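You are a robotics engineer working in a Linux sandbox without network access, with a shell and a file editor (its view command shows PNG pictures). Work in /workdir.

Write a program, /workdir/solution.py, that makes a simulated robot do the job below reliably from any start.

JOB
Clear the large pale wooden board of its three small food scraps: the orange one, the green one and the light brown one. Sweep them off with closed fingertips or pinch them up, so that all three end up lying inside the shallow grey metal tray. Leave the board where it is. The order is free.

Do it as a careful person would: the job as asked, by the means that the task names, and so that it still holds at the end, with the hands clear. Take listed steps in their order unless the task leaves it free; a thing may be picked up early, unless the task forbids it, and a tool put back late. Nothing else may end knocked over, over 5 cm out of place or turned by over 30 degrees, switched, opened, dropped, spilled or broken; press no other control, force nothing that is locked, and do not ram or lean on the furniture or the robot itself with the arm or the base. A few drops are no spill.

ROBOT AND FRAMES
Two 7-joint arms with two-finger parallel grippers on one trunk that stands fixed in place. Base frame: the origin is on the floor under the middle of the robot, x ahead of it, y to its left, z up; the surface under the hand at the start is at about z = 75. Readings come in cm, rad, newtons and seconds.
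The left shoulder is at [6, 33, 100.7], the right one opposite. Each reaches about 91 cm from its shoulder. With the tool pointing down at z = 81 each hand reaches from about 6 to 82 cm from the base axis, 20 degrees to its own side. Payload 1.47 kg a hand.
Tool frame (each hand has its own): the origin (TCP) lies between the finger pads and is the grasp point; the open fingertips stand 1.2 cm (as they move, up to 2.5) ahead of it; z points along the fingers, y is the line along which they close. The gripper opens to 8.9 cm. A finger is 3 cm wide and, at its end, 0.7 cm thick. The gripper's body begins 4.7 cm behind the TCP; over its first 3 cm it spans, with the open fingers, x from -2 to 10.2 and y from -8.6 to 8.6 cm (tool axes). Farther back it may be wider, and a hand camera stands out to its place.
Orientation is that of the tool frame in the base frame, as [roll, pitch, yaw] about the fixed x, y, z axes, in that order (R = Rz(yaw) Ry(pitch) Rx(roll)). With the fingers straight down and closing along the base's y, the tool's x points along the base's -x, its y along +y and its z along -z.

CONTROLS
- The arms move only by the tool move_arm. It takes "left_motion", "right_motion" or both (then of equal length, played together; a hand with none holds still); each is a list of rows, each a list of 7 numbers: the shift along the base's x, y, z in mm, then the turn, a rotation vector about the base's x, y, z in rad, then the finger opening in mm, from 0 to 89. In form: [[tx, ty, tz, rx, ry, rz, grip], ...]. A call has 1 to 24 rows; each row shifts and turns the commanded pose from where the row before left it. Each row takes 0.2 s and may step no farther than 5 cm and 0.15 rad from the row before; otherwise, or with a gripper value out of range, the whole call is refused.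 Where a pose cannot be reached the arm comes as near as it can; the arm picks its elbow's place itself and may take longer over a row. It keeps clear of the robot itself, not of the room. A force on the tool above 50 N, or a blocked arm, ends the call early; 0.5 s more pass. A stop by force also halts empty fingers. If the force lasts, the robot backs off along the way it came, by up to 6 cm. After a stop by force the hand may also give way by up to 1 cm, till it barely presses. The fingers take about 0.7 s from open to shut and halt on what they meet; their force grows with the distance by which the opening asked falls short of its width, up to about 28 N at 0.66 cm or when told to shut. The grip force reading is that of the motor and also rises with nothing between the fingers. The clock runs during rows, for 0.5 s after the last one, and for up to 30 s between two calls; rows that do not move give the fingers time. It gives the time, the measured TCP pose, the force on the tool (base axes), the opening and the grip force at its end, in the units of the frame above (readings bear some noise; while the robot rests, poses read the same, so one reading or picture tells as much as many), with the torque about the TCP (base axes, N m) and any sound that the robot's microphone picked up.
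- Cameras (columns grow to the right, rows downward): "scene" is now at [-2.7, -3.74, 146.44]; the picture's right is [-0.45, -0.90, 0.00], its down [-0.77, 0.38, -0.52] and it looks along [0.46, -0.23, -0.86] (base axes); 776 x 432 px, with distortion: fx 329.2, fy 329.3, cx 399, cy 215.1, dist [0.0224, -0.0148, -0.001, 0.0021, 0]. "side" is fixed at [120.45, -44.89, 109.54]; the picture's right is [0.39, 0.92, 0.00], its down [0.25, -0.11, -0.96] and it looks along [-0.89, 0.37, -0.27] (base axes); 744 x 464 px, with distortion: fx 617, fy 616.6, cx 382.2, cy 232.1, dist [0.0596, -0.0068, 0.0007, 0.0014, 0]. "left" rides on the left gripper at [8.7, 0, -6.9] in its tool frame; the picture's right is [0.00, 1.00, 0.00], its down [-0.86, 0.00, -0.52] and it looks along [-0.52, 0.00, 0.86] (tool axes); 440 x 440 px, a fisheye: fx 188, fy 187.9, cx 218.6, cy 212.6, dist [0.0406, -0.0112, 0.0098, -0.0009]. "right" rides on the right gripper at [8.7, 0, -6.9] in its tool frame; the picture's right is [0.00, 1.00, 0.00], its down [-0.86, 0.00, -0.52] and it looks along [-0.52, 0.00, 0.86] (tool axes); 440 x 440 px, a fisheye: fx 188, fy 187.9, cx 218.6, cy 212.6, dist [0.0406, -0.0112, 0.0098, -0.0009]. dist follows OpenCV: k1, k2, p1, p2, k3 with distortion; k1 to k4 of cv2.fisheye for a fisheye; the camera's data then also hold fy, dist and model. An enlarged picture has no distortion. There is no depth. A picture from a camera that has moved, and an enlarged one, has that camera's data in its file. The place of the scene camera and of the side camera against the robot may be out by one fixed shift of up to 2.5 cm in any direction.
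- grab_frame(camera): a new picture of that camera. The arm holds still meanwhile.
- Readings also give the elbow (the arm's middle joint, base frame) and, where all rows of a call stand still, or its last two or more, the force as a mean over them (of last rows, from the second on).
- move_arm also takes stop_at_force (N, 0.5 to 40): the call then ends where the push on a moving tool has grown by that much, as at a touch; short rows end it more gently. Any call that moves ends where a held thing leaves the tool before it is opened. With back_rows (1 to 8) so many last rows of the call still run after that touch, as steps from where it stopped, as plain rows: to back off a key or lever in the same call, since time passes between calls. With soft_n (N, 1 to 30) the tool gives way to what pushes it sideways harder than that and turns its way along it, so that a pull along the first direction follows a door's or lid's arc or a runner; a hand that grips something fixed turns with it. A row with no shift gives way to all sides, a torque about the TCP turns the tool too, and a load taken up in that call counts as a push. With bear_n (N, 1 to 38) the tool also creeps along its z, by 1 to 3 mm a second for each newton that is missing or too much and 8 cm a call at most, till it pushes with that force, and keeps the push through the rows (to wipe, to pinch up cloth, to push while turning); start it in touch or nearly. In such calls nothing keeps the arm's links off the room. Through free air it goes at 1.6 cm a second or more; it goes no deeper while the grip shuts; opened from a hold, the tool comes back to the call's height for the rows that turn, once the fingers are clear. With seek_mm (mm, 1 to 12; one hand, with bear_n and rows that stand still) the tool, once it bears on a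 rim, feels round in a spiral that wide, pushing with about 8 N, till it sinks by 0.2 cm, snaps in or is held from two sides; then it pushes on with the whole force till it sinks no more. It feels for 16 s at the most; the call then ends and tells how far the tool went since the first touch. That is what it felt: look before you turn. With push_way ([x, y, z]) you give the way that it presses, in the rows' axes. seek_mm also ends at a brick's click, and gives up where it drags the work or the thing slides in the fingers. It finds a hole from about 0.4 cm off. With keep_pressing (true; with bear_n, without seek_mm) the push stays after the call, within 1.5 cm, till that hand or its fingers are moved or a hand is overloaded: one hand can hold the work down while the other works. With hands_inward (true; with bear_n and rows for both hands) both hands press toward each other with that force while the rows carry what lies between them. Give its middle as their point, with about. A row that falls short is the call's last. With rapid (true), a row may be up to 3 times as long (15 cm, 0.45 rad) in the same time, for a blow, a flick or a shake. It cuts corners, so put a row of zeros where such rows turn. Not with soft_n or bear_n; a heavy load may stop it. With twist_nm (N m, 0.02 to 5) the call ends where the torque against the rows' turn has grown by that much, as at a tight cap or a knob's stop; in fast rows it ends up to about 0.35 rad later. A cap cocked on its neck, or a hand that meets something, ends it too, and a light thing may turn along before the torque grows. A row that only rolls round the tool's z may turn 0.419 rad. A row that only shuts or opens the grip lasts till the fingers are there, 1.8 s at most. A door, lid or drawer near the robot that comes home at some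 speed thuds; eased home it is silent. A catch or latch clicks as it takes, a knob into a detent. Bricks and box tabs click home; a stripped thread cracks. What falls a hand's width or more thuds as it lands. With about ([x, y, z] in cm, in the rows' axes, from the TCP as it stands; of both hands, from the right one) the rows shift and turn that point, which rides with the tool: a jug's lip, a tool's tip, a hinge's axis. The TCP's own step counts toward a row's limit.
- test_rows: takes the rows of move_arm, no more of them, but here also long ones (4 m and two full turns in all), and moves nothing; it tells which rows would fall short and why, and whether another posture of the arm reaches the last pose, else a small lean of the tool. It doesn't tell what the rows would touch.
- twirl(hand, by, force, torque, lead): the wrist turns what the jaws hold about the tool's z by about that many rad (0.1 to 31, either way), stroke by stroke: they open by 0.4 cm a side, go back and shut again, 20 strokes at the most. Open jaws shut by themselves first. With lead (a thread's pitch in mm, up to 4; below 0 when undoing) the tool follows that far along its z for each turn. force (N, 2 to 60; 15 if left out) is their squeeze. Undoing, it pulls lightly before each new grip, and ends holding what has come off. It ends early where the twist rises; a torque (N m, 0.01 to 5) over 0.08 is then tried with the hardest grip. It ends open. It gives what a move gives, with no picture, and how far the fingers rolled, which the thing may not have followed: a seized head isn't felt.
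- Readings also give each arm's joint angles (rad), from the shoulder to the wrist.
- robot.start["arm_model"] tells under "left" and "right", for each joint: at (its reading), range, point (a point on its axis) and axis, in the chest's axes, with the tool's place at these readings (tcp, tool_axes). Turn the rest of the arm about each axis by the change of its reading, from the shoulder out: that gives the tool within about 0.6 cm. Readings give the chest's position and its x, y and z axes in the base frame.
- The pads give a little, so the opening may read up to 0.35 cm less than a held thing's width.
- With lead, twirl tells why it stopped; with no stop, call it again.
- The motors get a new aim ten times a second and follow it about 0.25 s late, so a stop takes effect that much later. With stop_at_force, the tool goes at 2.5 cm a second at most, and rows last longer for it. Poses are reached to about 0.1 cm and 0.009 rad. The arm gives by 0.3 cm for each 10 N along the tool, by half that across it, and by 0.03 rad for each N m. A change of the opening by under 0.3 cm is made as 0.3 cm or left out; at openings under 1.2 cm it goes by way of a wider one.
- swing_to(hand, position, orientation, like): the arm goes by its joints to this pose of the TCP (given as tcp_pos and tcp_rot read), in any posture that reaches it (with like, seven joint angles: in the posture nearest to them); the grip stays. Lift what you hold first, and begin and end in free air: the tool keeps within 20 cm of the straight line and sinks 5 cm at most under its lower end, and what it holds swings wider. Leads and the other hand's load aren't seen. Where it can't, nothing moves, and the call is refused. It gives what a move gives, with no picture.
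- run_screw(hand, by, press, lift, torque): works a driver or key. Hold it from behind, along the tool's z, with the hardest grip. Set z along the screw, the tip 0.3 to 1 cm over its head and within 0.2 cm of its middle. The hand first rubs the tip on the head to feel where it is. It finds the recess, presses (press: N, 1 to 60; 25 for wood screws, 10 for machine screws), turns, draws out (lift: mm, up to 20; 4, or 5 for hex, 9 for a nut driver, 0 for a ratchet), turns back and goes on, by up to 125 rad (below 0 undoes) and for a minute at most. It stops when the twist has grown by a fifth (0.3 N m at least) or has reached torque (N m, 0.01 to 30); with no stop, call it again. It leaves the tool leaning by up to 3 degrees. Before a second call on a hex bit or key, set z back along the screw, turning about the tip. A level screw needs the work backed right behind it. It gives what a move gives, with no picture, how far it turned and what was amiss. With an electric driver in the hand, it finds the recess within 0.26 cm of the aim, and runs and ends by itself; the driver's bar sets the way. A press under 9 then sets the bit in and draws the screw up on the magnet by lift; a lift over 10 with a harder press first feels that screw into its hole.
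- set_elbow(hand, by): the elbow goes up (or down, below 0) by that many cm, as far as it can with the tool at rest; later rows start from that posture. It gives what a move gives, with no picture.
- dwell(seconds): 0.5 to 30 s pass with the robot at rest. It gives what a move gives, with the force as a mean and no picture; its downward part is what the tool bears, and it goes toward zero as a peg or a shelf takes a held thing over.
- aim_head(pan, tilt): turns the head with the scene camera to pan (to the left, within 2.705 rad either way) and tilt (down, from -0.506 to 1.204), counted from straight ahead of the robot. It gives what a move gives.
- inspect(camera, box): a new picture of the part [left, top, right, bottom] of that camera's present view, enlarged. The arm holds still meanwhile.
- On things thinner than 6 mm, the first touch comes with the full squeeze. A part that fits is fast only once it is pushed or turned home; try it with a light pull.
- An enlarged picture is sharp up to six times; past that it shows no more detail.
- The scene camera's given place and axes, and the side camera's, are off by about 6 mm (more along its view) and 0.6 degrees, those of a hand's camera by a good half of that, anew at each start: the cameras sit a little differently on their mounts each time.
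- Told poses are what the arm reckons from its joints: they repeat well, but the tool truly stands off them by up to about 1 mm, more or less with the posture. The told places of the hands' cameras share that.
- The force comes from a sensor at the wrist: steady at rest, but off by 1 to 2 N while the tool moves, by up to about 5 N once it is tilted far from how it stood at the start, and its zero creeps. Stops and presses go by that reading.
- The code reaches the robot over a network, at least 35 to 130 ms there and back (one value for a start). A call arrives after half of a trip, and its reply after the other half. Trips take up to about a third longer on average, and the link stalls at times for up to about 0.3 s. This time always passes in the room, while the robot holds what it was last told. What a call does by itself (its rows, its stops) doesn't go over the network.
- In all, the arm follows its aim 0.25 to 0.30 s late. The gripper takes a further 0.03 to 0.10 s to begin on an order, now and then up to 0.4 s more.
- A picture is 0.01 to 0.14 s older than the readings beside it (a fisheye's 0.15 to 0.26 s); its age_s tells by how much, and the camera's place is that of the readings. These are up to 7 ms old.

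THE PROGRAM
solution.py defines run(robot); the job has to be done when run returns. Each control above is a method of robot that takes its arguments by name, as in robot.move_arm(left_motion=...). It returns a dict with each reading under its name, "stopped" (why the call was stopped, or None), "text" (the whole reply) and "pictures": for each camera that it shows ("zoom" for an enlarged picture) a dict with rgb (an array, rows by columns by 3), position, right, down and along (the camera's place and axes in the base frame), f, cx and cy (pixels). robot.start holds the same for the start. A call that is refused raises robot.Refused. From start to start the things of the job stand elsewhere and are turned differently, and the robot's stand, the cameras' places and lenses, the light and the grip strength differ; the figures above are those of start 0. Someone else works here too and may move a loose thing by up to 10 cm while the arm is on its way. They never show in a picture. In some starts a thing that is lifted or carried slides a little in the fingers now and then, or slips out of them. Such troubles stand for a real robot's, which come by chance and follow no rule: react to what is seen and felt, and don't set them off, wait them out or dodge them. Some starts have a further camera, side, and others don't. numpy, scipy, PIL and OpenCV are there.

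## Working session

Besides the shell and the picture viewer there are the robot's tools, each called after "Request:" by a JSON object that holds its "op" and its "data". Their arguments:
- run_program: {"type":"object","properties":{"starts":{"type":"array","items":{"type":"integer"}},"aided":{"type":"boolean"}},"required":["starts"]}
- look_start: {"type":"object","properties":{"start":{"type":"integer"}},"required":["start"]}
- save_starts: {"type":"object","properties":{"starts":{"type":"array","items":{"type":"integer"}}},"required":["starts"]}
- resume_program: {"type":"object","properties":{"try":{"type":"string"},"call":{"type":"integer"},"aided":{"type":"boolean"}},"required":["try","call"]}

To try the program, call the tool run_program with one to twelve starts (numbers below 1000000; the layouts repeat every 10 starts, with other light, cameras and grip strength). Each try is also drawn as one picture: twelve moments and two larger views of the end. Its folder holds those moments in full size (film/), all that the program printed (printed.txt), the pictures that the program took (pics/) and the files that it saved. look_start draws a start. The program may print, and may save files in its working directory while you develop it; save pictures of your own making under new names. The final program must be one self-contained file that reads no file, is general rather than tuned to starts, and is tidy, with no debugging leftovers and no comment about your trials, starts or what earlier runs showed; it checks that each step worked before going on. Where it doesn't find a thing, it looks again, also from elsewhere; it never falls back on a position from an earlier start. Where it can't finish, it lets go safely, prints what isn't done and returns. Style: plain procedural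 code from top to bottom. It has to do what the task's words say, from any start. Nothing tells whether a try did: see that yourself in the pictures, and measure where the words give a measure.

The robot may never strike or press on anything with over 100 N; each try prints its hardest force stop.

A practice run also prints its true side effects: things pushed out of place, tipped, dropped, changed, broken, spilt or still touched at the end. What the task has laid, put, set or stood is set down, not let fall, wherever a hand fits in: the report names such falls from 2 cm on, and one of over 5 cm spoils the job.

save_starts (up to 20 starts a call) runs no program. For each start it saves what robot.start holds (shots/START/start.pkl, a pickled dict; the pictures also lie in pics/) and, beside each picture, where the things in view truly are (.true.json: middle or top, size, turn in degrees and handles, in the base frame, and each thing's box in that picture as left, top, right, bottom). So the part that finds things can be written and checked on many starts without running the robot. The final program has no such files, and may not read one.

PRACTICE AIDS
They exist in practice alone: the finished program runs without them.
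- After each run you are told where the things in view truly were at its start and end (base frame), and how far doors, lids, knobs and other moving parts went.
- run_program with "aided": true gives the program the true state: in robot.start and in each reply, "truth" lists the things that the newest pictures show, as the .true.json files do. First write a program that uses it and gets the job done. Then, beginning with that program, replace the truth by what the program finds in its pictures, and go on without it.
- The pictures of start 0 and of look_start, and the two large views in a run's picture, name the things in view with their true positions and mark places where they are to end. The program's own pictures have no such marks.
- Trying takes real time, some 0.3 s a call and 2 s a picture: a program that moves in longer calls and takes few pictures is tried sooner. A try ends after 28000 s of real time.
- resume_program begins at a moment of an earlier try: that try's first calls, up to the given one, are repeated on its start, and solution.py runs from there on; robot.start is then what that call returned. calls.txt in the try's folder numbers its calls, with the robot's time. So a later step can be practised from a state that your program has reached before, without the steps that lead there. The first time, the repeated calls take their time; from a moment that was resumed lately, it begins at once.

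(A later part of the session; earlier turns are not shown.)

```bash
cd /workdir; wc solution.py; cat solution.py
```

```text
  683  4211 32254 solution.py
"""Clear the three food scraps from the wooden board into the metal tray.

The work goes in rounds: park the hands, survey the table, pinch up one scrap,
carry it low over the table and set it down by touch. A scrap that was moved or
has slipped is simply found again by the next survey.

Lengths are in cm and angles in rad, in the base frame.
"""
import cv2
import numpy as np
from scipy import ndimage
from scipy.spatial.transform import Rotation

COLOURS = ("orange", "green", "light brown")
TABLE_Z = 75.0              # first guess, replaced by a touch on the board
BOARD_SIZE, BOARD_TOP = (36.0, 42.0), 3.0
TRAY_SIZE, TRAY_RIM, TRAY_FLOOR = (23.0, 33.0), 2.0, 0.4
SCRAP_MIDDLE = 0.8          # height of a scrap's middle over what it lies on

SIDE = {"left": 1, "right": -1}
SHOULDER = {"left": np.array([6.0, 33.0]), "right": np.array([6.0, -33.0])}
REACH = 70.5                # level distance from the shoulder, tool pointing down
CAMERA_OUT, CAMERA_UP = 8.7, 6.9
TWIST_RANGE = (0.65, 5.65)  # wrist turns that keep clear of the joint's ends
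PARK = np.array([42.0, 46.0, 108.0])
CARRY_CLEARANCE = 1.3       # fingertips over the board while carrying
ROUNDS, TRIES_PER_PLACE = 18, 6


# ---------------------------------------------------------------- geometry

def direction(angle):
    return np.array([np.cos(angle), np.sin(angle)])


def distance(a, b):
    return np.linalg.norm(np.asarray(a)[..., :2] - np.asarray(b)[..., :2], axis=-1)


def ramp(value, zero, one):
    return np.clip((value - zero) / (one - zero), 0, 1)


def rect_axes(rect):
    return np.array([direction(rect["yaw"]), direction(rect["yaw"] + np.pi / 2)])


def corners(rect):
    signs = np.array([[1, 1], [1, -1], [-1, -1], [-1, 1]])
    return rect["xy"] + (signs * rect["size"] / 2) @ rect_axes(rect)


def depth_inside(rect, xy):
    """How far points lie inside a rectangle; below zero they are outside."""
    local = (np.asarray(xy) - rect["xy"]) @ rect_axes(rect).T
    return (rect["size"] / 2 - np.abs(local)).min(-1)


def depth_in_work_area(board, tray, xy):
    """The same for the area spanned by the board and the tray together."""
    hull = cv2.convexHull(np.vstack([corners(board), corners(tray)]).astype(np.float32))
    return cv2.pointPolygonTest(hull, (float(xy[0]), float(xy[1])), True)


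def free_spot(rect, hands, near, scraps, inset, spacing):
    """The clear spot in a rectangle that the hands reach and that lies closest to near."""
    a, b = [np.arange(-half + inset, half - inset + 0.01, 0.5) for half in rect["size"] / 2]
    spots = rect["xy"] + np.stack(np.meshgrid(a, b), -1).reshape(-1, 2) @ rect_axes(rect)
    for hand in hands:
        spots = spots[distance(spots, SHOULDER[hand]) < REACH]
    for scrap in scraps:
        spots = spots[distance(spots, scrap["xy"]) > spacing]
    return spots[distance(spots, near).argmin()] if len(spots) else None


# ---------------------------------------------------------------- pictures

def project(picture, points):
    """Pixel (column, row) of base-frame points."""
    rays = np.asarray(points, float) - picture["position"]
    x, y, z = rays @ picture["right"], rays @ picture["down"], rays @ picture["along"]
    k = picture.get("dist")
    if picture.get("model") == "fisheye":
        radius = np.hypot(x, y) + 1e-9
        angle = np.arctan2(radius, z)
        scale = angle * np.polyval([k[3], k[2], k[1], k[0], 1], angle ** 2) / radius
        a, b = x * scale, y * scale
    else:
        a, b = x / np.maximum(z, 1e-3), y / np.maximum(z, 1e-3)
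        if k is not None:
            r2 = np.minimum(a * a + b * b, 3.0)
            scale = np.polyval([k[4], k[1], k[0], 1], r2)
            a, b = (a * scale + 2 * k[2] * a * b + k[3] * (r2 + 2 * a * a),
                    b * scale + 2 * k[3] * a * b + k[2] * (r2 + 2 * b * b))
    return np.stack([picture["f"] * a + picture["cx"],
                     picture.get("fy", picture["f"]) * b + picture["cy"]], -1)


def top_view(picture, centre, half, z, cell):
    """Map a picture onto a level square, with rows along x and columns along y.

    Gives the tone (log brightness, redness, yellowness), the place of the first
    cell, which cells are in view, and the size of a pixel on the square.
    """
    n = int(round(half / cell))
    steps = cell * np.arange(-n, n + 1)
    grid = np.stack(np.meshgrid(centre[0] + steps, centre[1] + steps, [z], indexing="ij"), -1)[:, :, 0]
    uv = project(picture, grid).astype(np.float32)
    rgb = picture["rgb"].astype(np.float32)
    rows, columns = rgb.shape[:2]
    seen = ((uv > 1) & (uv < [columns - 2, rows - 2])).all(-1)
    if picture.get("model") == "fisheye":
        seen &= distance(uv, [picture["cx"], picture["cy"]]) < 0.48 * columns
    stride = float(np.clip(distance(uv[n, n + 1], uv[n, n]), 0.05, 20))
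    if stride > 1.2:
        rgb = cv2.GaussianBlur(rgb, (0, 0), 0.45 * stride)
    flat = cv2.remap(rgb, uv[..., 0], uv[..., 1], cv2.INTER_LINEAR, borderMode=cv2.BORDER_REPLICATE)
    red, green, blue = np.log(flat + 12).transpose(2, 0, 1)
    tone = np.stack([(red + green + blue) / 3, red - green, (red + green) / 2 - blue], -1)
    return tone, grid[0, 0, :2], seen, cell / stride


def sharp_edges(tone, width, weights):
    """Gradients along x and y of edges about width cells wide; soft shadows drop out."""
    band = cv2.GaussianBlur(tone, (0, 0), width) - cv2.GaussianBlur(tone, (0, 0), 4 * width)
    band *= np.float32(weights) * np.float32(width / 8)
    return np.stack([cv2.Sobel(band, cv2.CV_32F, 0, 1), cv2.Sobel(band, cv2.CV_32F, 1, 0)])


def edge_across(edges, angle):
    cos, sin = np.float32(direction(angle))
    return np.linalg.norm(edges[0] * cos + edges[1] * sin, axis=-1)


def like_metal(tone, roughness):
    grey = ramp(np.abs(tone[..., 1]), 0.28, 0.18) * ramp(np.abs(tone[..., 2]), 0.38, 0.26)
    return grey * ramp(roughness, 0.035, 0.015)


def like_pale_wood(tone, roughness):
    pale = ramp(tone[..., 0], 4.3, 4.8) * ramp(tone[..., 1], 0.45, 0.32) * ramp(tone[..., 2], 0.05, 0.16)
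    return pale * ramp(roughness, 0.09, 0.05)


def find_rectangle(picture, centre, half, z, size, material):
    """The best level rectangle of this size with four edges and the right filling, or None."""
    cell = 0.4
    tone, origin, seen, _ = top_view(picture, centre, half, z, cell)
    edges = sharp_edges(tone, 1.0, [1, 1.5, 1.5])
    filling = material(tone, np.linalg.norm(edges, axis=(0, 3))) * seen
    a, b = np.round(np.array(size) / 2 / cell).astype(int)
    middle = (len(seen) // 2, len(seen) // 2)
    best, best_score = None, 0.42
    for degrees in range(0, 180, 2):
        yaw = np.radians(degrees)
        turn = cv2.getRotationMatrix2D(middle, -degrees, 1)
        one, two = edge_across(edges, yaw), edge_across(edges, yaw + np.pi / 2)
        one, two, inner = [cv2.warpAffine(layer.astype(np.float32), turn, seen.shape) for layer in (
            ramp(one - 1.5 * two, 0.0035, 0.035) * seen, ramp(two - 1.5 * one, 0.0035, 0.035) * seen, filling)]
        one = cv2.blur(cv2.dilate(one, np.ones((3, 1))), (2 * b - 7, 1))
        two = cv2.blur(cv2.dilate(two, np.ones((1, 3))), (1, 2 * a - 7))
        sides = [np.roll(one, a, 0), np.roll(one, -a, 0), np.roll(two, b, 1), np.roll(two, -b, 1)]
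        score = np.maximum(sides, 0.02).prod(0) ** 0.35 * cv2.blur(inner, (2 * b - 13, 2 * a - 13)) ** 2
        score = cv2.GaussianBlur(score, (0, 0), 1)
        row, column = np.unravel_index(score.argmax(), score.shape)
        if score[row, column] > best_score:
            best_score = score[row, column]
            at = (cv2.invertAffineTransform(turn) @ [column, row, 1])[::-1]
            best = {"xy": origin + cell * at, "yaw": yaw, "size": np.array(size)}
    return best


def enclosure(edges, cell):
    """For each cell, how well edges surround it on all sides at a scrap's radius."""
    reach = int(2.2 / cell)
    sides = []
    for angle in np.arange(8) * np.pi / 8:
        strength = edge_across(edges, angle)
        for way in (direction(angle)[::-1] / cell, -direction(angle)[::-1] / cell):
            ray = np.zeros((2 * reach + 1, 2 * reach + 1), np.uint8)
            cv2.line(ray, np.round(reach + 0.8 * way).astype(int), np.round(reach + 2.1 * way).astype(int), 1)
            sides.append(cv2.dilate(strength, ray, borderType=cv2.BORDER_REPLICATE))
    return cv2.GaussianBlur(np.sort(sides, 0)[1:6].mean(0), (0, 0), 0.2 / cell)


def trace_outline(edges, at, cell, typical):
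    """The smooth closed line round a cell that follows the edges best, and their strength on it."""
    count = 48
    rays = direction(np.arange(count) * 2 * np.pi / count).T
    radii = np.arange(0.55, 2.5, 0.05)
    spots = (at + rays[:, None] * radii[:, None] / cell).astype(np.float32)
    along_x, along_y = [cv2.remap(layer, spots[..., 1], spots[..., 0], cv2.INTER_LINEAR) for layer in edges]
    strength = np.linalg.norm(along_x * rays[:, :1, None] + along_y * rays[:, 1:, None], axis=-1)
    gain = np.sqrt(np.minimum(strength / typical, 2.0)) * radii ** 0.35
    bend = 12 * np.log(radii[:, None] / radii) ** 2
    total, links = np.zeros(len(radii)), []
    for row in np.tile(gain, (3, 1)):
        options = total - bend
        links.append(options.argmax(1))
        total = options.max(1) + row
    path = [total.argmax()]
    for link in links[:0:-1]:
        path.append(link[path[-1]])
    chosen = np.arange(count), path[::-1][count:2 * count]
    return spots[chosen], strength[chosen]


def colour_name(tone):
    _, redness, yellowness = tone
    if yellowness < 0.22:
        return None
    if redness < -0.06:
        return "green"
    return "orange" if redness + yellowness > 1.08 else "light brown"


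def find_scraps(picture, centre, half, z):
    """Small coloured lumps with a closed outline on a level square, the clearest first."""
    cell = 0.05 if half < 8 else 0.1
    tone, origin, seen, pixel = top_view(picture, centre, half, z, cell)
    edges = sharp_edges(tone, max(0.08, 0.7 * pixel) / cell, [0.7, 2, 2.5])
    score = enclosure(edges, cell)
    peaks = (score == ndimage.maximum_filter(score, int(1.6 / cell))) & (score > 0.018)
    peaks &= ndimage.minimum_filter(seen, int(2.4 / cell), mode="constant")
    scraps = []
    for peak in sorted(map(tuple, np.argwhere(peaks)), key=lambda p: -score[p])[:300]:
        at = np.array(peak)
        for _ in range(2):
            outline, strength = trace_outline(edges, at, cell, score[peak])
            moments = cv2.moments(outline)
            at = np.array([moments["m10"], moments["m01"]]) / moments["m00"]
        spokes = outline - at
        inside, around = [tone[tuple(np.clip(np.round(at + part), 0, len(tone) - 1).astype(int).T)] for part in (
            np.vstack([0.3 * spokes, 0.5 * spokes, 0.7 * spokes]),
            spokes * (1 + 0.6 / cell / np.linalg.norm(spokes, axis=1, keepdims=True)))]
        own = np.median(inside, 0)
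        contrast = np.percentile(distance(around[:, 1:], own[1:]), 25)
        mottling = np.percentile(distance(inside[:, 1:], own[1:]), 75)
        widths = np.ptp(cell * outline @ direction(np.arange(36) * np.pi / 36), axis=0)
        scrap = {"xy": origin + cell * at, "z": z, "outline": cell * spokes,
                 "colour": colour_name(own), "eye": np.asarray(picture["position"])}
        if (scrap["colour"] and 1.3 < widths.min() < 3.2 and 2.2 < widths.max() < 4.4
                and np.percentile(strength, 15) > 0.016 and contrast > max(0.05, 0.6 * mottling)
                and all(distance(scrap["xy"], other["xy"]) > 1.4 for other in scraps)):
            scraps.append(scrap)
    return scraps


def seen_at_height(scrap, z):
    """Where a scrap lies if its middle is at this height on the same line of sight."""
    eye = scrap["eye"]
    return eye[:2] + (scrap["xy"] - eye[:2]) * (eye[2] - z) / (eye[2] - scrap["z"])


def settle(scrap, scene):
    """Add what the scrap lies on, that surface's height, and its place at that height."""
    table = scene["table_z"]
    if depth_inside(scene["board"], seen_at_height(scrap, table + BOARD_TOP + SCRAP_MIDDLE)) > -0.3:
        on, surface = "board", table + BOARD_TOP
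    elif depth_inside(scene["tray"], seen_at_height(scrap, table + TRAY_FLOOR + SCRAP_MIDDLE)) > 0.9:
        on, surface = "tray", table + TRAY_FLOOR
    else:
        on, surface = "table", table
    z = surface + SCRAP_MIDDLE
    return dict(scrap, on=on, surface=surface, xy=seen_at_height(scrap, z), z=z)


def add_scraps(scene, sightings):
    """Enter new sightings; on the bare table only a colour that is missing elsewhere counts."""
    known = scene["scraps"]
    for scrap in sorted((settle(s, scene) for s in sightings), key=lambda s: s["on"] == "table"):
        if any(distance(scrap["xy"], other["xy"]) < (3.0 if other["colour"] == scrap["colour"] else 1.4)
               for other in known):
            continue
        if scrap["on"] == "table":
            counted = [other["colour"] for other in known if other["on"] != "table"]
            if (len(counted) >= len(COLOURS) or scrap["colour"] in counted
                    or depth_in_work_area(scene["board"], scene["tray"], scrap["xy"]) < -1.0):
                continue
        known.append(scrap)


# ---------------------------------------------------------------- moving

def bearing(hand, xy):
    return np.arctan2(xy[1] - SHOULDER[hand][1], xy[0] - SHOULDER[hand][0])


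def twist_for(hand, xy, yaw):
    """The wrist's turn, from 0 to a full circle, that gives the downward tool this yaw."""
    return (SIDE[hand] * (yaw - bearing(hand, xy))) % (2 * np.pi)


def yaw_for(hand, xy, twist):
    return bearing(hand, xy) + SIDE[hand] * twist


def pointing_down(yaw):
    """At yaw 0 the fingers close along y and the camera is on the robot's side, facing forward."""
    return Rotation.from_euler("xyz", [np.pi, 0, np.pi + yaw])


def tip_length(opening):
    """How far the fingertips stand ahead of the TCP; they travel on an arc."""
    return np.interp(opening, [0, 1.5, 2.4, 3.5, 4.5, 5.5, 7.0, 8.9], [2.43, 2.54, 2.55, 2.49, 2.38, 2.24, 1.9, 1.24])


def tool_pose(now, hand):
    return np.array(now[hand + "_tcp_pos"], float), now[hand + "_tcp_rot"][2] - np.pi


def play(robot, now, hand, rows, **options):
    """Run rows of [shift in cm, turn, opening in cm]; False if they were stopped."""
    rows = np.array(rows, float) * [10, 10, 10, 1, 1, 1, 10]
    for part in np.array_split(rows, -(-len(rows) // 24)):
        now.update(robot.move_arm(**{hand + "_motion": part.tolist()}, **options))
        if now["stopped"]:
            return False
    return True


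def move(robot, now, hand, goal, yaw, opening, step=4.5):
    """Go straight to a downward pose, easing in and out; False if it was not reached."""
    here, yaw_here = tool_pose(now, hand)
    turn = (yaw_for(hand, goal, twist_for(hand, goal, yaw))
            - yaw_for(hand, here, twist_for(hand, here, yaw_here)))
    turned = Rotation.from_euler("z", turn) * Rotation.from_euler("xyz", now[hand + "_tcp_rot"])
< truncated lines 330-380 >
...   posture = [-SIDE[hand] * bearing(hand, place), -0.35, 0, 2.1, 0, 1.4, twist - np.pi]
    try:
        now.update(robot.swing_to(hand=hand, position=place.tolist(), like=[float(q) for q in posture],
                                  orientation=pointing_down(yaw).as_euler("xyz").tolist()))
    except robot.Refused:
        move(robot, now, hand, place, yaw, 8.9)


def nearest_hand(xy):
    return min(SIDE, key=lambda hand: distance(xy, SHOULDER[hand]))


# ---------------------------------------------------------------- looking

def grab(robot, camera):
    return robot.grab_frame(camera=camera)["pictures"][camera]


def enlarge(robot, camera, view, centre, half, z):
    """An enlarged picture of a level square; view is the camera's present whole picture."""
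    square = [[centre[0] + a, centre[1] + b, z] for a in (-half, 0, half) for b in (-half, 0, half)]
    rows, columns = view["rgb"].shape[:2]
    uv = np.clip(project(view, square), 0, [columns - 1, rows - 1])
    if np.ptp(uv, axis=0).min() < 12:
        return view
    return robot.inspect(camera=camera, box=[int(v) for v in (*uv.min(0), *uv.max(0))])["pictures"]["zoom"]


def look_ahead(robot, hand, xy, half, z):
    """The scraps that a hand's camera sees round a place from where the hand is."""
    return find_scraps(enlarge(robot, hand, grab(robot, hand), xy, half, z), xy, half, z)


def put_camera_over(robot, now, hand, xy, z, twist=4.7):
    """Bring a hand's camera to height z over a place, or as near as the arm reaches."""
    yaw = yaw_for(hand, xy, twist)
    arm = xy + CAMERA_OUT * direction(yaw) - SHOULDER[hand]
    limit = REACH - 0.4 * max(0, z - CAMERA_UP - 90)
    goal = SHOULDER[hand] + arm * min(1, limit / np.linalg.norm(arm))
    return move(robot, now, hand, [*goal, z - CAMERA_UP], yaw, 5.5)


def survey(robot, now, table_z):
    """Find the board, the tray and the scraps with the hands parked; None if that fails."""
    for hand in ("right", "left"):
        park(robot, now, hand)
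    for pan, tilt in ((0.0, 0.98), (-0.45, 0.9), (0.45, 0.9), (0.0, 0.7)):
        if distance(now["head pan, tilt"], (pan, tilt)) > 0.03:
            now.update(robot.aim_head(pan=pan, tilt=tilt))
        view = grab(robot, "scene")
        board = find_rectangle(view, (55, 0), 68, table_z + BOARD_TOP, BOARD_SIZE, like_pale_wood)
        rough_tray = find_rectangle(view, (55, 0), 68, table_z + TRAY_RIM, TRAY_SIZE, like_metal)
        if not (board and rough_tray):
            continue

        # A hand's camera is placed more exactly than the head's, so the tray ties the two together.
        hand = nearest_hand(rough_tray["xy"])
        search = rough_tray["xy"], 28, table_z + TRAY_RIM, TRAY_SIZE, like_metal
        tray = find_rectangle(grab(robot, hand), *search)
        if not tray:
            put_camera_over(robot, now, hand, rough_tray["xy"], table_z + 38, TWIST_RANGE[1])
            tray = find_rectangle(grab(robot, hand), *search)
            park(robot, now, hand)
        if not tray or distance(tray["xy"], rough_tray["xy"]) > 6.0:
            continue
        error = tray["xy"] - rough_tray["xy"]
        scene = {"board": dict(board, xy=board["xy"] + error), "tray": tray, "table_z": table_z, "scraps": []}

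        sightings = []
        for rect, z in ((board, table_z + BOARD_TOP + SCRAP_MIDDLE), (rough_tray, table_z + SCRAP_MIDDLE)):
            picture = enlarge(robot, "scene", view, rect["xy"], 27, z)
            picture = dict(picture, position=picture["position"] + np.append(error, 0))
            sightings += find_scraps(picture, rect["xy"] + error, 29, z)
        add_scraps(scene, sightings)
        return scene
    return None


def search_closely(robot, now, scene):
    """Go over the work area with the hands' cameras till all scraps are accounted for."""
    board, tray, table_z = scene["board"], scene["tray"], scene["table_z"]
    between = (board["xy"] + 1.3 * tray["xy"]) / 2.3
    places = [between, tray["xy"]] + [(corner + rect["xy"]) / 2 for rect in (board, tray) for corner in corners(rect)]
    for hand in SIDE:
        for xy in (xy for xy in places if nearest_hand(xy) == hand):
            put_camera_over(robot, now, hand, xy, table_z + 30)
            add_scraps(scene, look_ahead(robot, hand, xy, 14, table_z + 2.2))
            if len(scene["scraps"]) >= len(COLOURS):
                break
        park(robot, now, hand)
        if len(scene["scraps"]) >= len(COLOURS):
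            return


def bare_tray_below(robot, now, hand, floor_z):
    """Whether the hand's camera sees plain metal under the fingers."""
    here, yaw = tool_pose(now, hand)
    tone, _, _, _ = top_view(grab(robot, hand), here[:2] - 1.5 * direction(yaw), 1.5, floor_z, 0.15)
    roughness = np.linalg.norm(sharp_edges(tone, 1.0, [0.5, 1, 1]), axis=(0, 3))
    return like_metal(tone, roughness).mean() > 0.7


def feel_table_height(robot, now, scene):
    """Touch a bare spot of the board; gives the table's height, or None."""
    board = scene["board"]
    hand = nearest_hand(board["xy"])
    spot = free_spot(board, [hand], board["xy"], scene["scraps"], 7.0, 8.5)
    if spot is None:
        return None
    top = scene["table_z"] + BOARD_TOP
    yaw = yaw_for(hand, spot, 5.0)
    if not move(robot, now, hand, [*spot, top + 7], yaw, 2.5):
        return None
    touched = touch_down(robot, now, hand, 2.5, top, below=3.0)
    rise(robot, now, hand, top + 7, 2.5)
    return None if touched is None else touched - BOARD_TOP


# ---------------------------------------------------------------- pinching and setting down

def plan_pinch(hand, scrap, scene, others):
    """Place, yaw and opening of a narrow pinch whose fingers come down clear of other things."""
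    walls = [scene["board"], scene["tray"]] if scrap["on"] == "table" else []
    best, best_cost = None, np.inf
    for yaw in np.arange(36) * np.pi / 36:
        flat, closing = direction(yaw), direction(yaw + np.pi / 2)
        span = scrap["outline"] @ closing
        middle = scrap["xy"] + closing * (span.max() + span.min()) / 2
        for play_room in (2.8, 1.6):
            opening = np.ptp(span) + play_room
            fingers = np.array([a * flat + b * (opening / 2 + 0.9) * closing
                                for a in (-1.5, 0, 1.5) for b in (-1, -0.5, 0.5, 1)])
            for aside in (0, 0.3, -0.3, 0.6, -0.6, 0.9, -0.9):
                xy = middle + aside * flat
                gaps = [1.0] + [-depth_inside(wall, xy + fingers).max() for wall in walls]
                gaps += [distance(xy + fingers, other["xy"]).min() - 1.6 for other in others]
                cost = np.ptp(span) - 3.0 * min(gaps) + 0.8 * abs(aside) - 0.2 * play_room
                if cost < best_cost:
                    best, best_cost = (xy, yaw, opening), cost
    xy, yaw, opening = best
    twist = TWIST_RANGE[1] - (TWIST_RANGE[1] - twist_for(hand, xy, yaw)) % np.pi
    return xy, yaw_for(hand, xy, twist), opening


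def pinch_up(robot, now, hand, rough, scene, tries):
    """Find a scrap from close by, pinch it and lift it; gives its place, or None."""
    table_z = scene["table_z"]
    z = rough["surface"] + SCRAP_MIDDLE
    put_camera_over(robot, now, hand, rough["xy"], table_z + 18.5 + 2 * (tries % 2), (4.7, 4.0, 5.4)[tries % 3])
    close = sorted(look_ahead(robot, hand, rough["xy"], 6.5, z),
                   key=lambda s: distance(s["xy"], rough["xy"]) + 3 * (s["colour"] != rough["colour"]))
    if not close or distance(close[0]["xy"], rough["xy"]) > 3.5:
        print("The %s scrap is not where it was seen." % rough["colour"])
        return None
    error = close[0]["xy"] - rough["xy"]
    local = dict(scene, **{name: dict(scene[name], xy=scene[name]["xy"] + error) for name in ("board", "tray")})
    scrap = settle(close[0], local)
    if scrap["on"] == "tray":
        return None

    xy, yaw, opening = plan_pinch(hand, scrap, local, close[1:])
    xy = xy + direction(yaw) * (0, 0, 0.4, -0.4, 0.8, -0.8)[tries % 6]
    if not move(robot, now, hand, [*xy, table_z + BOARD_TOP + 7], yaw, opening):
        print("The hand did not get over the %s scrap." % scrap["colour"])
        return None
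    if tries == 0 and all(distance(s["xy"], scrap["xy"]) > 1.3
                          for s in look_ahead(robot, hand, scrap["xy"], 4.5, scrap["z"])):
        print("The %s scrap is no longer under the hand." % scrap["colour"])
        return None

    tips = touch_down(robot, now, hand, opening, scrap["surface"])
    if tips is None or tips > scrap["surface"] + 0.8:
        print("The fingers did not come down beside the %s scrap." % scrap["colour"])
        return None
    # The fingertips reach farther as they close, so the hand first gives way by that much.
    give = tip_length(2.4) - tip_length(opening) + 0.12
    play(robot, now, hand, [[0, 0, give, 0, 0, 0, opening], [0, 0, 0, 0, 0, 0, opening], [0, 0, 0, 0, 0, 0, 0]])
    if holding(now, hand):
        rise(robot, now, hand, table_z + BOARD_TOP + CARRY_CLEARANCE + tip_length(2.4), 0, step=0.8)
    if not holding(now, hand):
        print("The %s scrap is not in the fingers." % scrap["colour"])
        return None
    return dict(scrap, xy=xy)


def carry(robot, now, hand, xy, yaw, table_z):
    """Take the held scrap low over the table; False if it was lost or the hand was held up."""
    z = table_z + BOARD_TOP + CARRY_CLEARANCE + tip_length(2.4)
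    return (rise(robot, now, hand, z - 0.2, 0, step=0.8)
            and move(robot, now, hand, [*xy, z], yaw, 0, step=2.5) and holding(now, hand))


def set_down(robot, now, hand, surface):
    """Lower the held scrap till it touches and let go; False if nothing was felt below."""
    if touch_down(robot, now, hand, 0, surface) is None:
        return False
    opening = max(now[hand + "_opening"], 2.2) + 1.7
    play(robot, now, hand, [[0, 0, 0.05, 0, 0, 0, opening]] + [[0, 0, 0, 0, 0, 0, opening]] * 3)
    rise(robot, now, hand, surface + 7.5, opening)
    return True


def let_go(robot, now, hand, scene):
    """If the hand still holds something, set it down on what lies below."""
    if holding(now, hand):
        over_board = depth_inside(scene["board"], tool_pose(now, hand)[0][:2]) > -2
        set_down(robot, now, hand, scene["table_z"] + over_board * BOARD_TOP)


def plan_route(rough, scene):
    """The hand, its goal and what lies there: the tray, else a spot that both hands reach."""
    board, tray = scene["board"], scene["tray"]
    others = [s for s in scene["scraps"] if s is not rough]
    # Between the middles of the tray and the board, the tray is sure to rest on the table.
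    supported = tray["xy"] + 7.0 * (board["xy"] - tray["xy"]) / distance(board["xy"], tray["xy"])
    hands = sorted(SIDE, key=lambda hand: distance(rough["xy"], SHOULDER[hand]))
    for hand in hands:
        spot = free_spot(tray, [hand], supported, others, 5.0, 5.5)
        if spot is not None and distance(rough["xy"], SHOULDER[hand]) < REACH - 1:
            return hand, spot, "tray"
    return hands[0], free_spot(board, hands, tray["xy"], others, 7.0, 7.0), "board"


def move_one_scrap(robot, now, rough, scene, tries, doubted):
    """Pinch up one scrap and set it down at its goal; False if a step failed."""
    hand, spot, goal = plan_route(rough, scene)
    if spot is None:
        print("There is no free spot in reach for the %s scrap." % rough["colour"])
        return False
    if hand != nearest_hand(scene["board"]["xy"]):
        park(robot, now, nearest_hand(scene["board"]["xy"]))
    scrap = pinch_up(robot, now, hand, rough, scene, tries)
    if scrap is None:
        return False

    table_z = scene["table_z"]
    pinch_yaw = tool_pose(now, hand)[1]
    way = scene["tray"]["xy"] - scene["board"]["xy"]
    yaw = yaw_for(hand, spot, np.clip(twist_for(hand, spot, np.arctan2(way[1], way[0])), *TWIST_RANGE))
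    if not carry(robot, now, hand, spot, yaw, table_z):
        print("The %s scrap did not arrive over the %s." % (scrap["colour"], goal))
        let_go(robot, now, hand, scene)
        return False

    surface = table_z + (TRAY_FLOOR if goal == "tray" else BOARD_TOP)
    confirmed = goal == "board" or any(distance(scene["tray"]["xy"], xy) < 1.5 for xy in doubted)
    if (confirmed or bare_tray_below(robot, now, hand, surface)) and set_down(robot, now, hand, surface):
        print("The %s scrap was set down on the %s." % (scrap["colour"], goal))
        return True
    print("No clear floor under the %s scrap; it goes back." % scrap["colour"])
    doubted.append(scene["tray"]["xy"])
    carry(robot, now, hand, scrap["xy"], pinch_yaw, table_z)
    let_go(robot, now, hand, scene)
    return False


# ---------------------------------------------------------------- the job

def waiting_scraps(scene, failures):
    """The scraps outside the tray with their failed tries, least tried and nearest to the tray first."""
    waiting = [(sum(distance(s["xy"], xy) < 2.5 for xy in failures), s) for s in scene["scraps"] if s["on"] != "tray"]
    waiting = [(int(tries), s) for tries, s in waiting if tries < TRIES_PER_PLACE]
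    return sorted(waiting, key=lambda entry: (entry[0] // 2, distance(entry[1]["xy"], scene["tray"]["xy"])))


def run(robot):
    now = dict(robot.start)
    table_z, felt = TABLE_Z, False
    failures, doubted = [], []
    scene = None
    for rounds_left in range(ROUNDS, -1, -1):
        try:
            scene = survey(robot, now, table_z)
            if scene is None:
                print("Not done: the board and the tray were not both found.")
                return
            if not waiting_scraps(scene, failures) and len(scene["scraps"]) < len(COLOURS):
                search_closely(robot, now, scene)
            waiting = waiting_scraps(scene, failures)
            if not waiting or rounds_left == 0:
                break

            if not felt:
                height = feel_table_height(robot, now, scene)
                if height is not None:
                    felt, table_z = True, height
                    if abs(height - scene["table_z"]) > 0.7:
                        continue
                    scene["table_z"] = table_z

            tries, scrap = waiting[0]
            if not move_one_scrap(robot, now, scrap, scene, tries, doubted):
                failures.append(scrap["xy"])
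        except robot.Refused as refusal:
            print("A call was refused:", refusal)
        for hand in SIDE:
            if scene is not None:
                let_go(robot, now, hand, scene)

    scraps = scene["scraps"] if scene else []
    in_tray = [s["colour"] for s in scraps if s["on"] == "tray"]
    if len(in_tray) >= len(COLOURS) and len(in_tray) == len(scraps):
        print("Done: the three scraps lie in the tray and the board is clear.")
    else:
        print("Not done: in the tray are", in_tray or "no scraps", "and outside it",
              ["%s on the %s" % (s["colour"], s["on"]) for s in scraps if s["on"] != "tray"] or "none was found")
```

```bash
cd /workdir; cat dev/ev3.py; echo ------; cat dev/data.py; echo -----; cat dev/cam.py; echo ----; cat dev/ev2.py; cat dev/mont.py; ls runs; nproc
```

```text
import sys; sys.path.insert(0,'/workdir')
from data import *
import solution as S, time, collections
names={'potato scrap':'light brown','orange peel scrap':'orange','lime scrap':'green'}
stat=collections.Counter(); 
def rect(t,size): return dict(xy=np.array(t['centre'][:2]),yaw=np.radians(t['yaw']),size=np.array(size))
for i in range(int(sys.argv[1]),int(sys.argv[2])):
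    s,th=shot(i)
    p=s['pictures']['scene']
    b=S.find_rectangle(p,(55,0),68,78,S.BOARD_SIZE,S.like_pale_wood); t=S.find_rectangle(p,(55,0),68,77,S.TRAY_SIZE,S.like_metal)
    if not(b and t): print(i,'no rect'); continue
    err=np.array(th['spare shelf board']['centre'][:2])-b['xy']
    sc=dict(board=b,tray=t,table_z=75,scraps=[])
    t0=time.time()
    F=S.find_scraps(p,b['xy'],29,78.8)+S.find_scraps(p,t['xy'],29,75.8)
    S.add_scraps(sc,F)
    got=[]
    for g in sc['scraps']:
        n=min(names,key=lambda n:S.distance(g['xy']+err,th[n]['centre']))
        d=S.distance(g['xy']+err,th[n]['centre'])
        if d<1.5 and names[n]==g['colour']: got.append(n)
        else: print(i,'odd',g['colour'],g['on'],np.round(g['xy']+err,1),n,round(d,1))
    if len(got)<3: print(i,'missing',set(names)-set(got))
print(time.time()-t0,len(F))
------
import glob,json,os,numpy as np
from cam import *
def runs():
    return sorted(glob.glob('/workdir/runs/004_start*'),key=lambda s:int(s.split('start')[-1]))
def pics(d):
    fs=sorted(f[:-4] for f in glob.glob(d+'/pics/*.png'))
    tr=[json.loads(l) for l in open(d+'/truth.jsonl')]
    state={}; out=[]
    zero=[f for f in fs if '/000_' in f]; rest=[f for f in fs if '/000_' not in f]
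    for t in tr[0]['truth']: state[t['name']]=t
    for f in zero: out.append((f,dict(state)))
    assert len(rest)==len(tr)-1,(d,len(rest),len(tr))
    for f,r in zip(rest,tr[1:]):
        for t in r['truth']: state[t['name']]=t
        out.append((f,dict(state)))
    return out
def shot(i):
    s=pickle.load(open(f'/workdir/shots/{i}/start.pkl','rb'))
    th={}
    for f in glob.glob(f'/workdir/shots/{i}/pics/*.true.json'):
        for t in json.load(open(f))['things']: th[t['name']]=t
    if 'spare shelf board' not in th and i>=10: th['spare shelf board']=shot(i%10)[1]['spare shelf board']
    return s,th
-----
import numpy as np, cv2, json, pickle, glob
def project(pic, P):
    d = np.asarray(P,float) - np.asarray(pic['position'])
    x, y, z = d@np.asarray(pic['right']), d@np.asarray(pic['down']), d@np.asarray(pic['along'])
    k = pic.get('dist')
    if pic.get('model') == 'fisheye':
        r = np.hypot(x,y)+1e-9; t = np.arctan2(r,z); t2=t*t
        s = t*(1+t2*(k[0]+t2*(k[1]+t2*(k[2]+t2*k[3]))))/r
        a,b = x*s,y*s
    else:
        z=np.maximum(z,1e-3); a,b = x/z,y/z
        if k is not None:
            r2=a*a+b*b; s=1+r2*(k[0]+r2*(k[1]+r2*k[4]))
            a,b = a*s+2*k[2]*a*b+k[3]*(r2+2*a*a), b*s+k[2]*(r2+2*b*b)+2*k[3]*a*b
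    return np.stack([pic['f']*a+pic['cx'], pic.get('fy',pic['f'])*b+pic['cy']],-1)
def ortho(pic,x0,x1,y0,y1,z,res):
    X,Y=np.meshgrid(np.arange(x1,x0,-res),np.arange(y1,y0,-res),indexing='ij')
    uv=project(pic,np.stack([X,Y,np.full_like(X,z)],-1)).astype(np.float32)
    return cv2.remap(pic['rgb'],uv[...,0],uv[...,1],cv2.INTER_LINEAR)
def load(path):
    p=json.load(open(path+'.json')); p['rgb']=cv2.imread(path+'.png')[...,::-1].copy()
    for k in ('position','right','down','along'): p[k]=np.array(p[k])
    return p
----
from data import *
import det,sys,time
from det import *
np.set_printoptions(precision=2,suppress=True,linewidth=170)
S={}
names=('potato scrap','orange peel scrap','lime scrap')
def inrect(xy,t,size,m):
    a=np.radians(t['yaw']); d=xy-np.array(t['centre'][:2])
    return (abs(d@[np.cos(a),np.sin(a)])<size[0]/2+m)&(abs(d@[-np.sin(a),np.cos(a)])<size[1]/2+m)
def add(tag,F,t,tol):
    got=set()
    for g in F:
        n=min(names,key=lambda n:np.linalg.norm(g['xy']-t[n]['centre'][:2]))
        if np.linalg.norm(g['xy']-t[n]['centre'][:2])>tol or n in got: n='false'
        got.add(n)
        S.setdefault((tag,n),[]).append([g['width'],g['length'],g['score']*1e3,g['low']*1e3,g['noise']*1e3,*g['inside'],g['diff']])
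for d in runs():
    if d.endswith('t3') or d.endswith('t13'): continue
    P=pics(d)
    z=[(f,t) for f,t in P if 'zoom' in f]; r=[(f,t) for f,t in P if 'right' in f]; l=[(f,t) for f,t in P if 'left' in f]; sc=[(f,t) for f,t in P if 'scene' in f]
    f,t=z[0]; b=t['spare shelf board']
    add('scenezoom',find_scraps(load(f),b['centre'],(21,24),78,lambda xy:inrect(xy,b,(36,42),2),thr=0.01),t,4)
    f,t=l[1]
    add('leftwide',find_scraps(load(f),b['centre'],(21,24),78,lambda xy:inrect(xy,b,(36,42),0),thr=0.01),t,2)
    f,t=r[-1]; tr=t['cookie sheet']
    add('righttray',find_scraps(load(f),tr['centre'],20,75.4,lambda xy:inrect(xy,tr,(23,33),0),thr=0.01),t,2)
    out=d[-8:]
    for f,t in r[1:5]+sc[1:5]:
        s,c,a=find_rectangle(load(f),tr['centre'],32,77,(23,33),grey)
        out+=f' | {s:.2f} {np.linalg.norm(c-tr["centre"][:2]):.1f}'
    print(out)
for k,v in sorted(S.items()):
    v=np.array(v); print(k,len(v)); print('  ',v.min(0)); print('  ',v.max(0))
import sys,cv2,numpy as np
def mont(paths,out,cols=4,h=330):
    ims=[]
    for p in paths:
        im=cv2.imread(p) if isinstance(p,str) else p
        s=h/max(im.shape[:2]) if im.shape[1]<=im.shape[0]*1.2 else h/im.shape[1]
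        im=cv2.resize(im,None,fx=s,fy=s,interpolation=cv2.INTER_AREA)
        c=np.zeros((h,h,3),np.uint8); c[:im.shape[0],:im.shape[1]]=im[:h,:h]
        if isinstance(p,str): cv2.putText(c,p.split('/')[-3][-9:]+' '+p.split('/')[-1][:-4],(2,12),0,0.4,(0,255,255),1)
        ims.append(c)
    while len(ims)%cols: ims.append(np.zeros_like(ims[0]))
    cv2.imwrite(out,np.vstack([np.hstack(ims[i:i+cols]) for i in range(0,len(ims),cols)]))
if __name__=='__main__':
    mont(sys.argv[3:],'/workdir/pics/a.png',int(sys.argv[1]),int(sys.argv[2]))
002_start0
003_start0
003_start1
003_start2
004_start11
004_start13
004_start15
004_start3
004_start4
004_start5
004_start6
004_start7
004_start8
004_start9
2
```

```bash
cd /workdir; sed -n 322,385p solution.py; cp solution.py dev/sol_v1.py
```

```text
def move(robot, now, hand, goal, yaw, opening, step=4.5):
    """Go straight to a downward pose, easing in and out; False if it was not reached."""
    here, yaw_here = tool_pose(now, hand)
    turn = (yaw_for(hand, goal, twist_for(hand, goal, yaw))
            - yaw_for(hand, here, twist_for(hand, here, yaw_here)))
    turned = Rotation.from_euler("z", turn) * Rotation.from_euler("xyz", now[hand + "_tcp_rot"])
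    lean = (pointing_down(yaw) * turned.inv()).as_rotvec()
    shift = np.asarray(goal) - here
    count = max(1, np.linalg.norm(shift) / step, (abs(turn) + np.linalg.norm(lean)) / 0.14)
    shares = np.array([0.5] + [1.0] * (int(np.ceil(count)) - 1) + [0.5, 0.0])
    rows = [[*(shift * share), *((lean + [0, 0, turn]) * share), opening] for share in shares / shares.sum()]
    return play(robot, now, hand, rows) and np.linalg.norm(tool_pose(now, hand)[0] - goal) < 0.6


def rise(robot, now, hand, z, opening, step=2.5):
    here, yaw = tool_pose(now, hand)
    return here[2] >= z or move(robot, now, hand, [*here[:2], z], yaw, opening, step)


def touch_down(robot, now, hand, opening, surface, below=1.2):
    """Sink gently to a surface; gives the fingertips' height at the touch, or None.

    A stop well above the surface counts only if it happens twice at one height.
    """
    previous = None
    for _ in range(4):
        tips = tool_pose(now, hand)[0][2] - tip_length(now[hand + "_opening"])
        quick = max(0, int((tips - surface - 1.4) / 0.45))
        slow = max(1, int(np.ceil((tips - 0.45 * quick - surface + below) / 0.18)))
        rows = [[0, 0, -drop, 0, 0, 0, opening] for drop in [0.45] * quick + [0.18] * slow]
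        if play(robot, now, hand, rows, stop_at_force=2.5):
            return None
        tips = tool_pose(now, hand)[0][2] - tip_length(now[hand + "_opening"])
        if abs(tips - surface) < 0.45 or (previous is not None and previous - tips < 0.2):
            break
        previous = tips
        play(robot, now, hand, [[0, 0, 0.3, 0, 0, 0, opening]])
    return tips


def holding(now, hand):
    return 0.5 < now[hand + "_opening"] < 4.0 and now[hand + "_gripper_force"] > 5


def park(robot, now, hand):
    """Take an empty hand up and out to its side, elbow up, its camera facing the table."""
    place = PARK * [1, SIDE[hand], 1]
    here = tool_pose(now, hand)[0]
    twist = TWIST_RANGE[1]
    yaw = yaw_for(hand, place, twist)
    if np.linalg.norm(here - place) < 1.0 and abs(now[hand + "_joint angles"][6] - (twist - np.pi)) < 0.8:
        return
    rise(robot, now, hand, TABLE_Z + 12, now[hand + "_opening"])
    if here[2] < TABLE_Z + 22 and move(robot, now, hand, place, yaw, 8.9):
        return
    rise(robot, now, hand, TABLE_Z + 24, 8.9)
    posture = [-SIDE[hand] * bearing(hand, place), -0.35, 0, 2.1, 0, 1.4, twist - np.pi]
    try:
        now.update(robot.swing_to(hand=hand, position=place.tolist(), like=[float(q) for q in posture],
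                                  orientation=pointing_down(yaw).as_euler("xyz").tolist()))
    except robot.Refused:
        move(robot, now, hand, place, yaw, 8.9)
```

Request:
{"op": "run_program", "data": {"starts": [100]}}

```text
start 100: the program ran to its end; ended at 130 s after 73 calls; force stops 0; side effects: none; picture: runs/007_start100/film.png
truly, at the start (base frame, cm): orange peel scrap middle [47.5, 15.5, 78.8], turned 90.0 degrees; cookie sheet middle [47.9, -31.0, 76.0], turned -10.0 degrees; potato scrap middle [52.7, 6.6, 78.7], turned 91.0 degrees; lime scrap middle [59.4, 18.4, 78.7], turned 90.0 degrees; spare shelf board middle [57.5, 10.5, 76.5], turned -180.0 degrees; water bill envelope middle [52.0, 48.0, 75.2], turned 96.0 degrees; orange middle [70.3, -27.5, 78.8]; calculator TOTAL key middle [74.3, 34.7, 76.8], slid to -0.0 (shut 0.0, open 0.2); calculator TIMES key middle [74.3, 37.9, 76.8], slid to -0.0 (shut 0.0, open 0.2); apple middle [75.0, -20.3, 78.8], turned 90.0 degrees; calculator 00 key middle [74.3, 41.1, 76.8], slid to -0.0 (shut 0.0, open 0.2); calculator PLUS key middle [77.0, 34.7, 76.8], slid to -0.0 (shut 0.0, open 0.2); calculator 3 key middle [77.0, 37.9, 76.8], slid to -0.0 (shut 0.0, open 0.2); calculator 0 key middle [74.3, 44.3, 76.8], slid to -0.0 (shut 0.0, open 0.2); fruit bowl middle [75.0, -25.0, 78.6], turned 90.0 degrees; calculator 2 key middle [77.0, 41.1, 76.8], slid to -0.0 (shut 0.0, open 0.2)
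truly, at the end (base frame, cm): orange peel scrap middle [43.5, -26.1, 76.2], turned 89.0 degrees; cookie sheet middle [47.9, -31.0, 76.0], turned -10.0 degrees; potato scrap middle [48.3, -22.9, 76.1], turned 76.0 degrees; lime scrap middle [43.5, -21.6, 76.1], turned 82.0 degrees; water bill envelope middle [52.0, 48.0, 75.2], turned 96.0 degrees; junk mail envelope middle [53.0, 62.0, 76.0], turned 94.0 degrees; junk mail envelope middle [53.0, 62.0, 75.6], turned 91.0 degrees; junk mail envelope middle [53.0, 62.0, 75.2], turned 88.0 degrees; junk mail envelope middle [53.0, 75.0, 76.0], turned 94.0 degrees; orange middle [70.3, -27.5, 78.8]; junk mail envelope middle [53.0, 75.0, 75.6], turned 91.0 degrees; calculator 0 key middle [74.3, 44.3, 76.8], slid to -0.0 (shut 0.0, open 0.2)
truly, parts that move: calculator TOTAL key slides from 0 (shut) to 2 (open) mm: -0 at the start, -0 to -0 on the way, -0 at the end; calculator TIMES key slides from 0 (shut) to 2 (open) mm: -0 at the start, -0 to -0 on the way, -0 at the end; calculator 00 key slides from 0 (shut) to 2 (open) mm: -0 at the start, -0 to -0 on the way, -0 at the end; calculator PLUS key slides from 0 (shut) to 2 (open) mm: -0 at the start, -0 to -0 on the way, -0 at the end; calculator 3 key slides from 0 (shut) to 2 (open) mm: -0 at the start, -0 to -0 on the way, -0 at the end; calculator 0 key slides from 0 (shut) to 2 (open) mm: -0 at the start, -0 to -0 on the way, -0 at the end; calculator 2 key slides from 0 (shut) to 2 (open) mm: -0 at the start, -0 to -0 on the way, -0 at the end; calculator MINUS key slides from 0 (shut) to 2 (open) mm: -0 at the start, -0 to -0 on the way, -0 at the end
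The light brown scrap was set down on the tray.
The orange scrap was set down on the tray.
The green scrap was set down on the tray.
Done: the three scraps lie in the tray and the board is clear.
```

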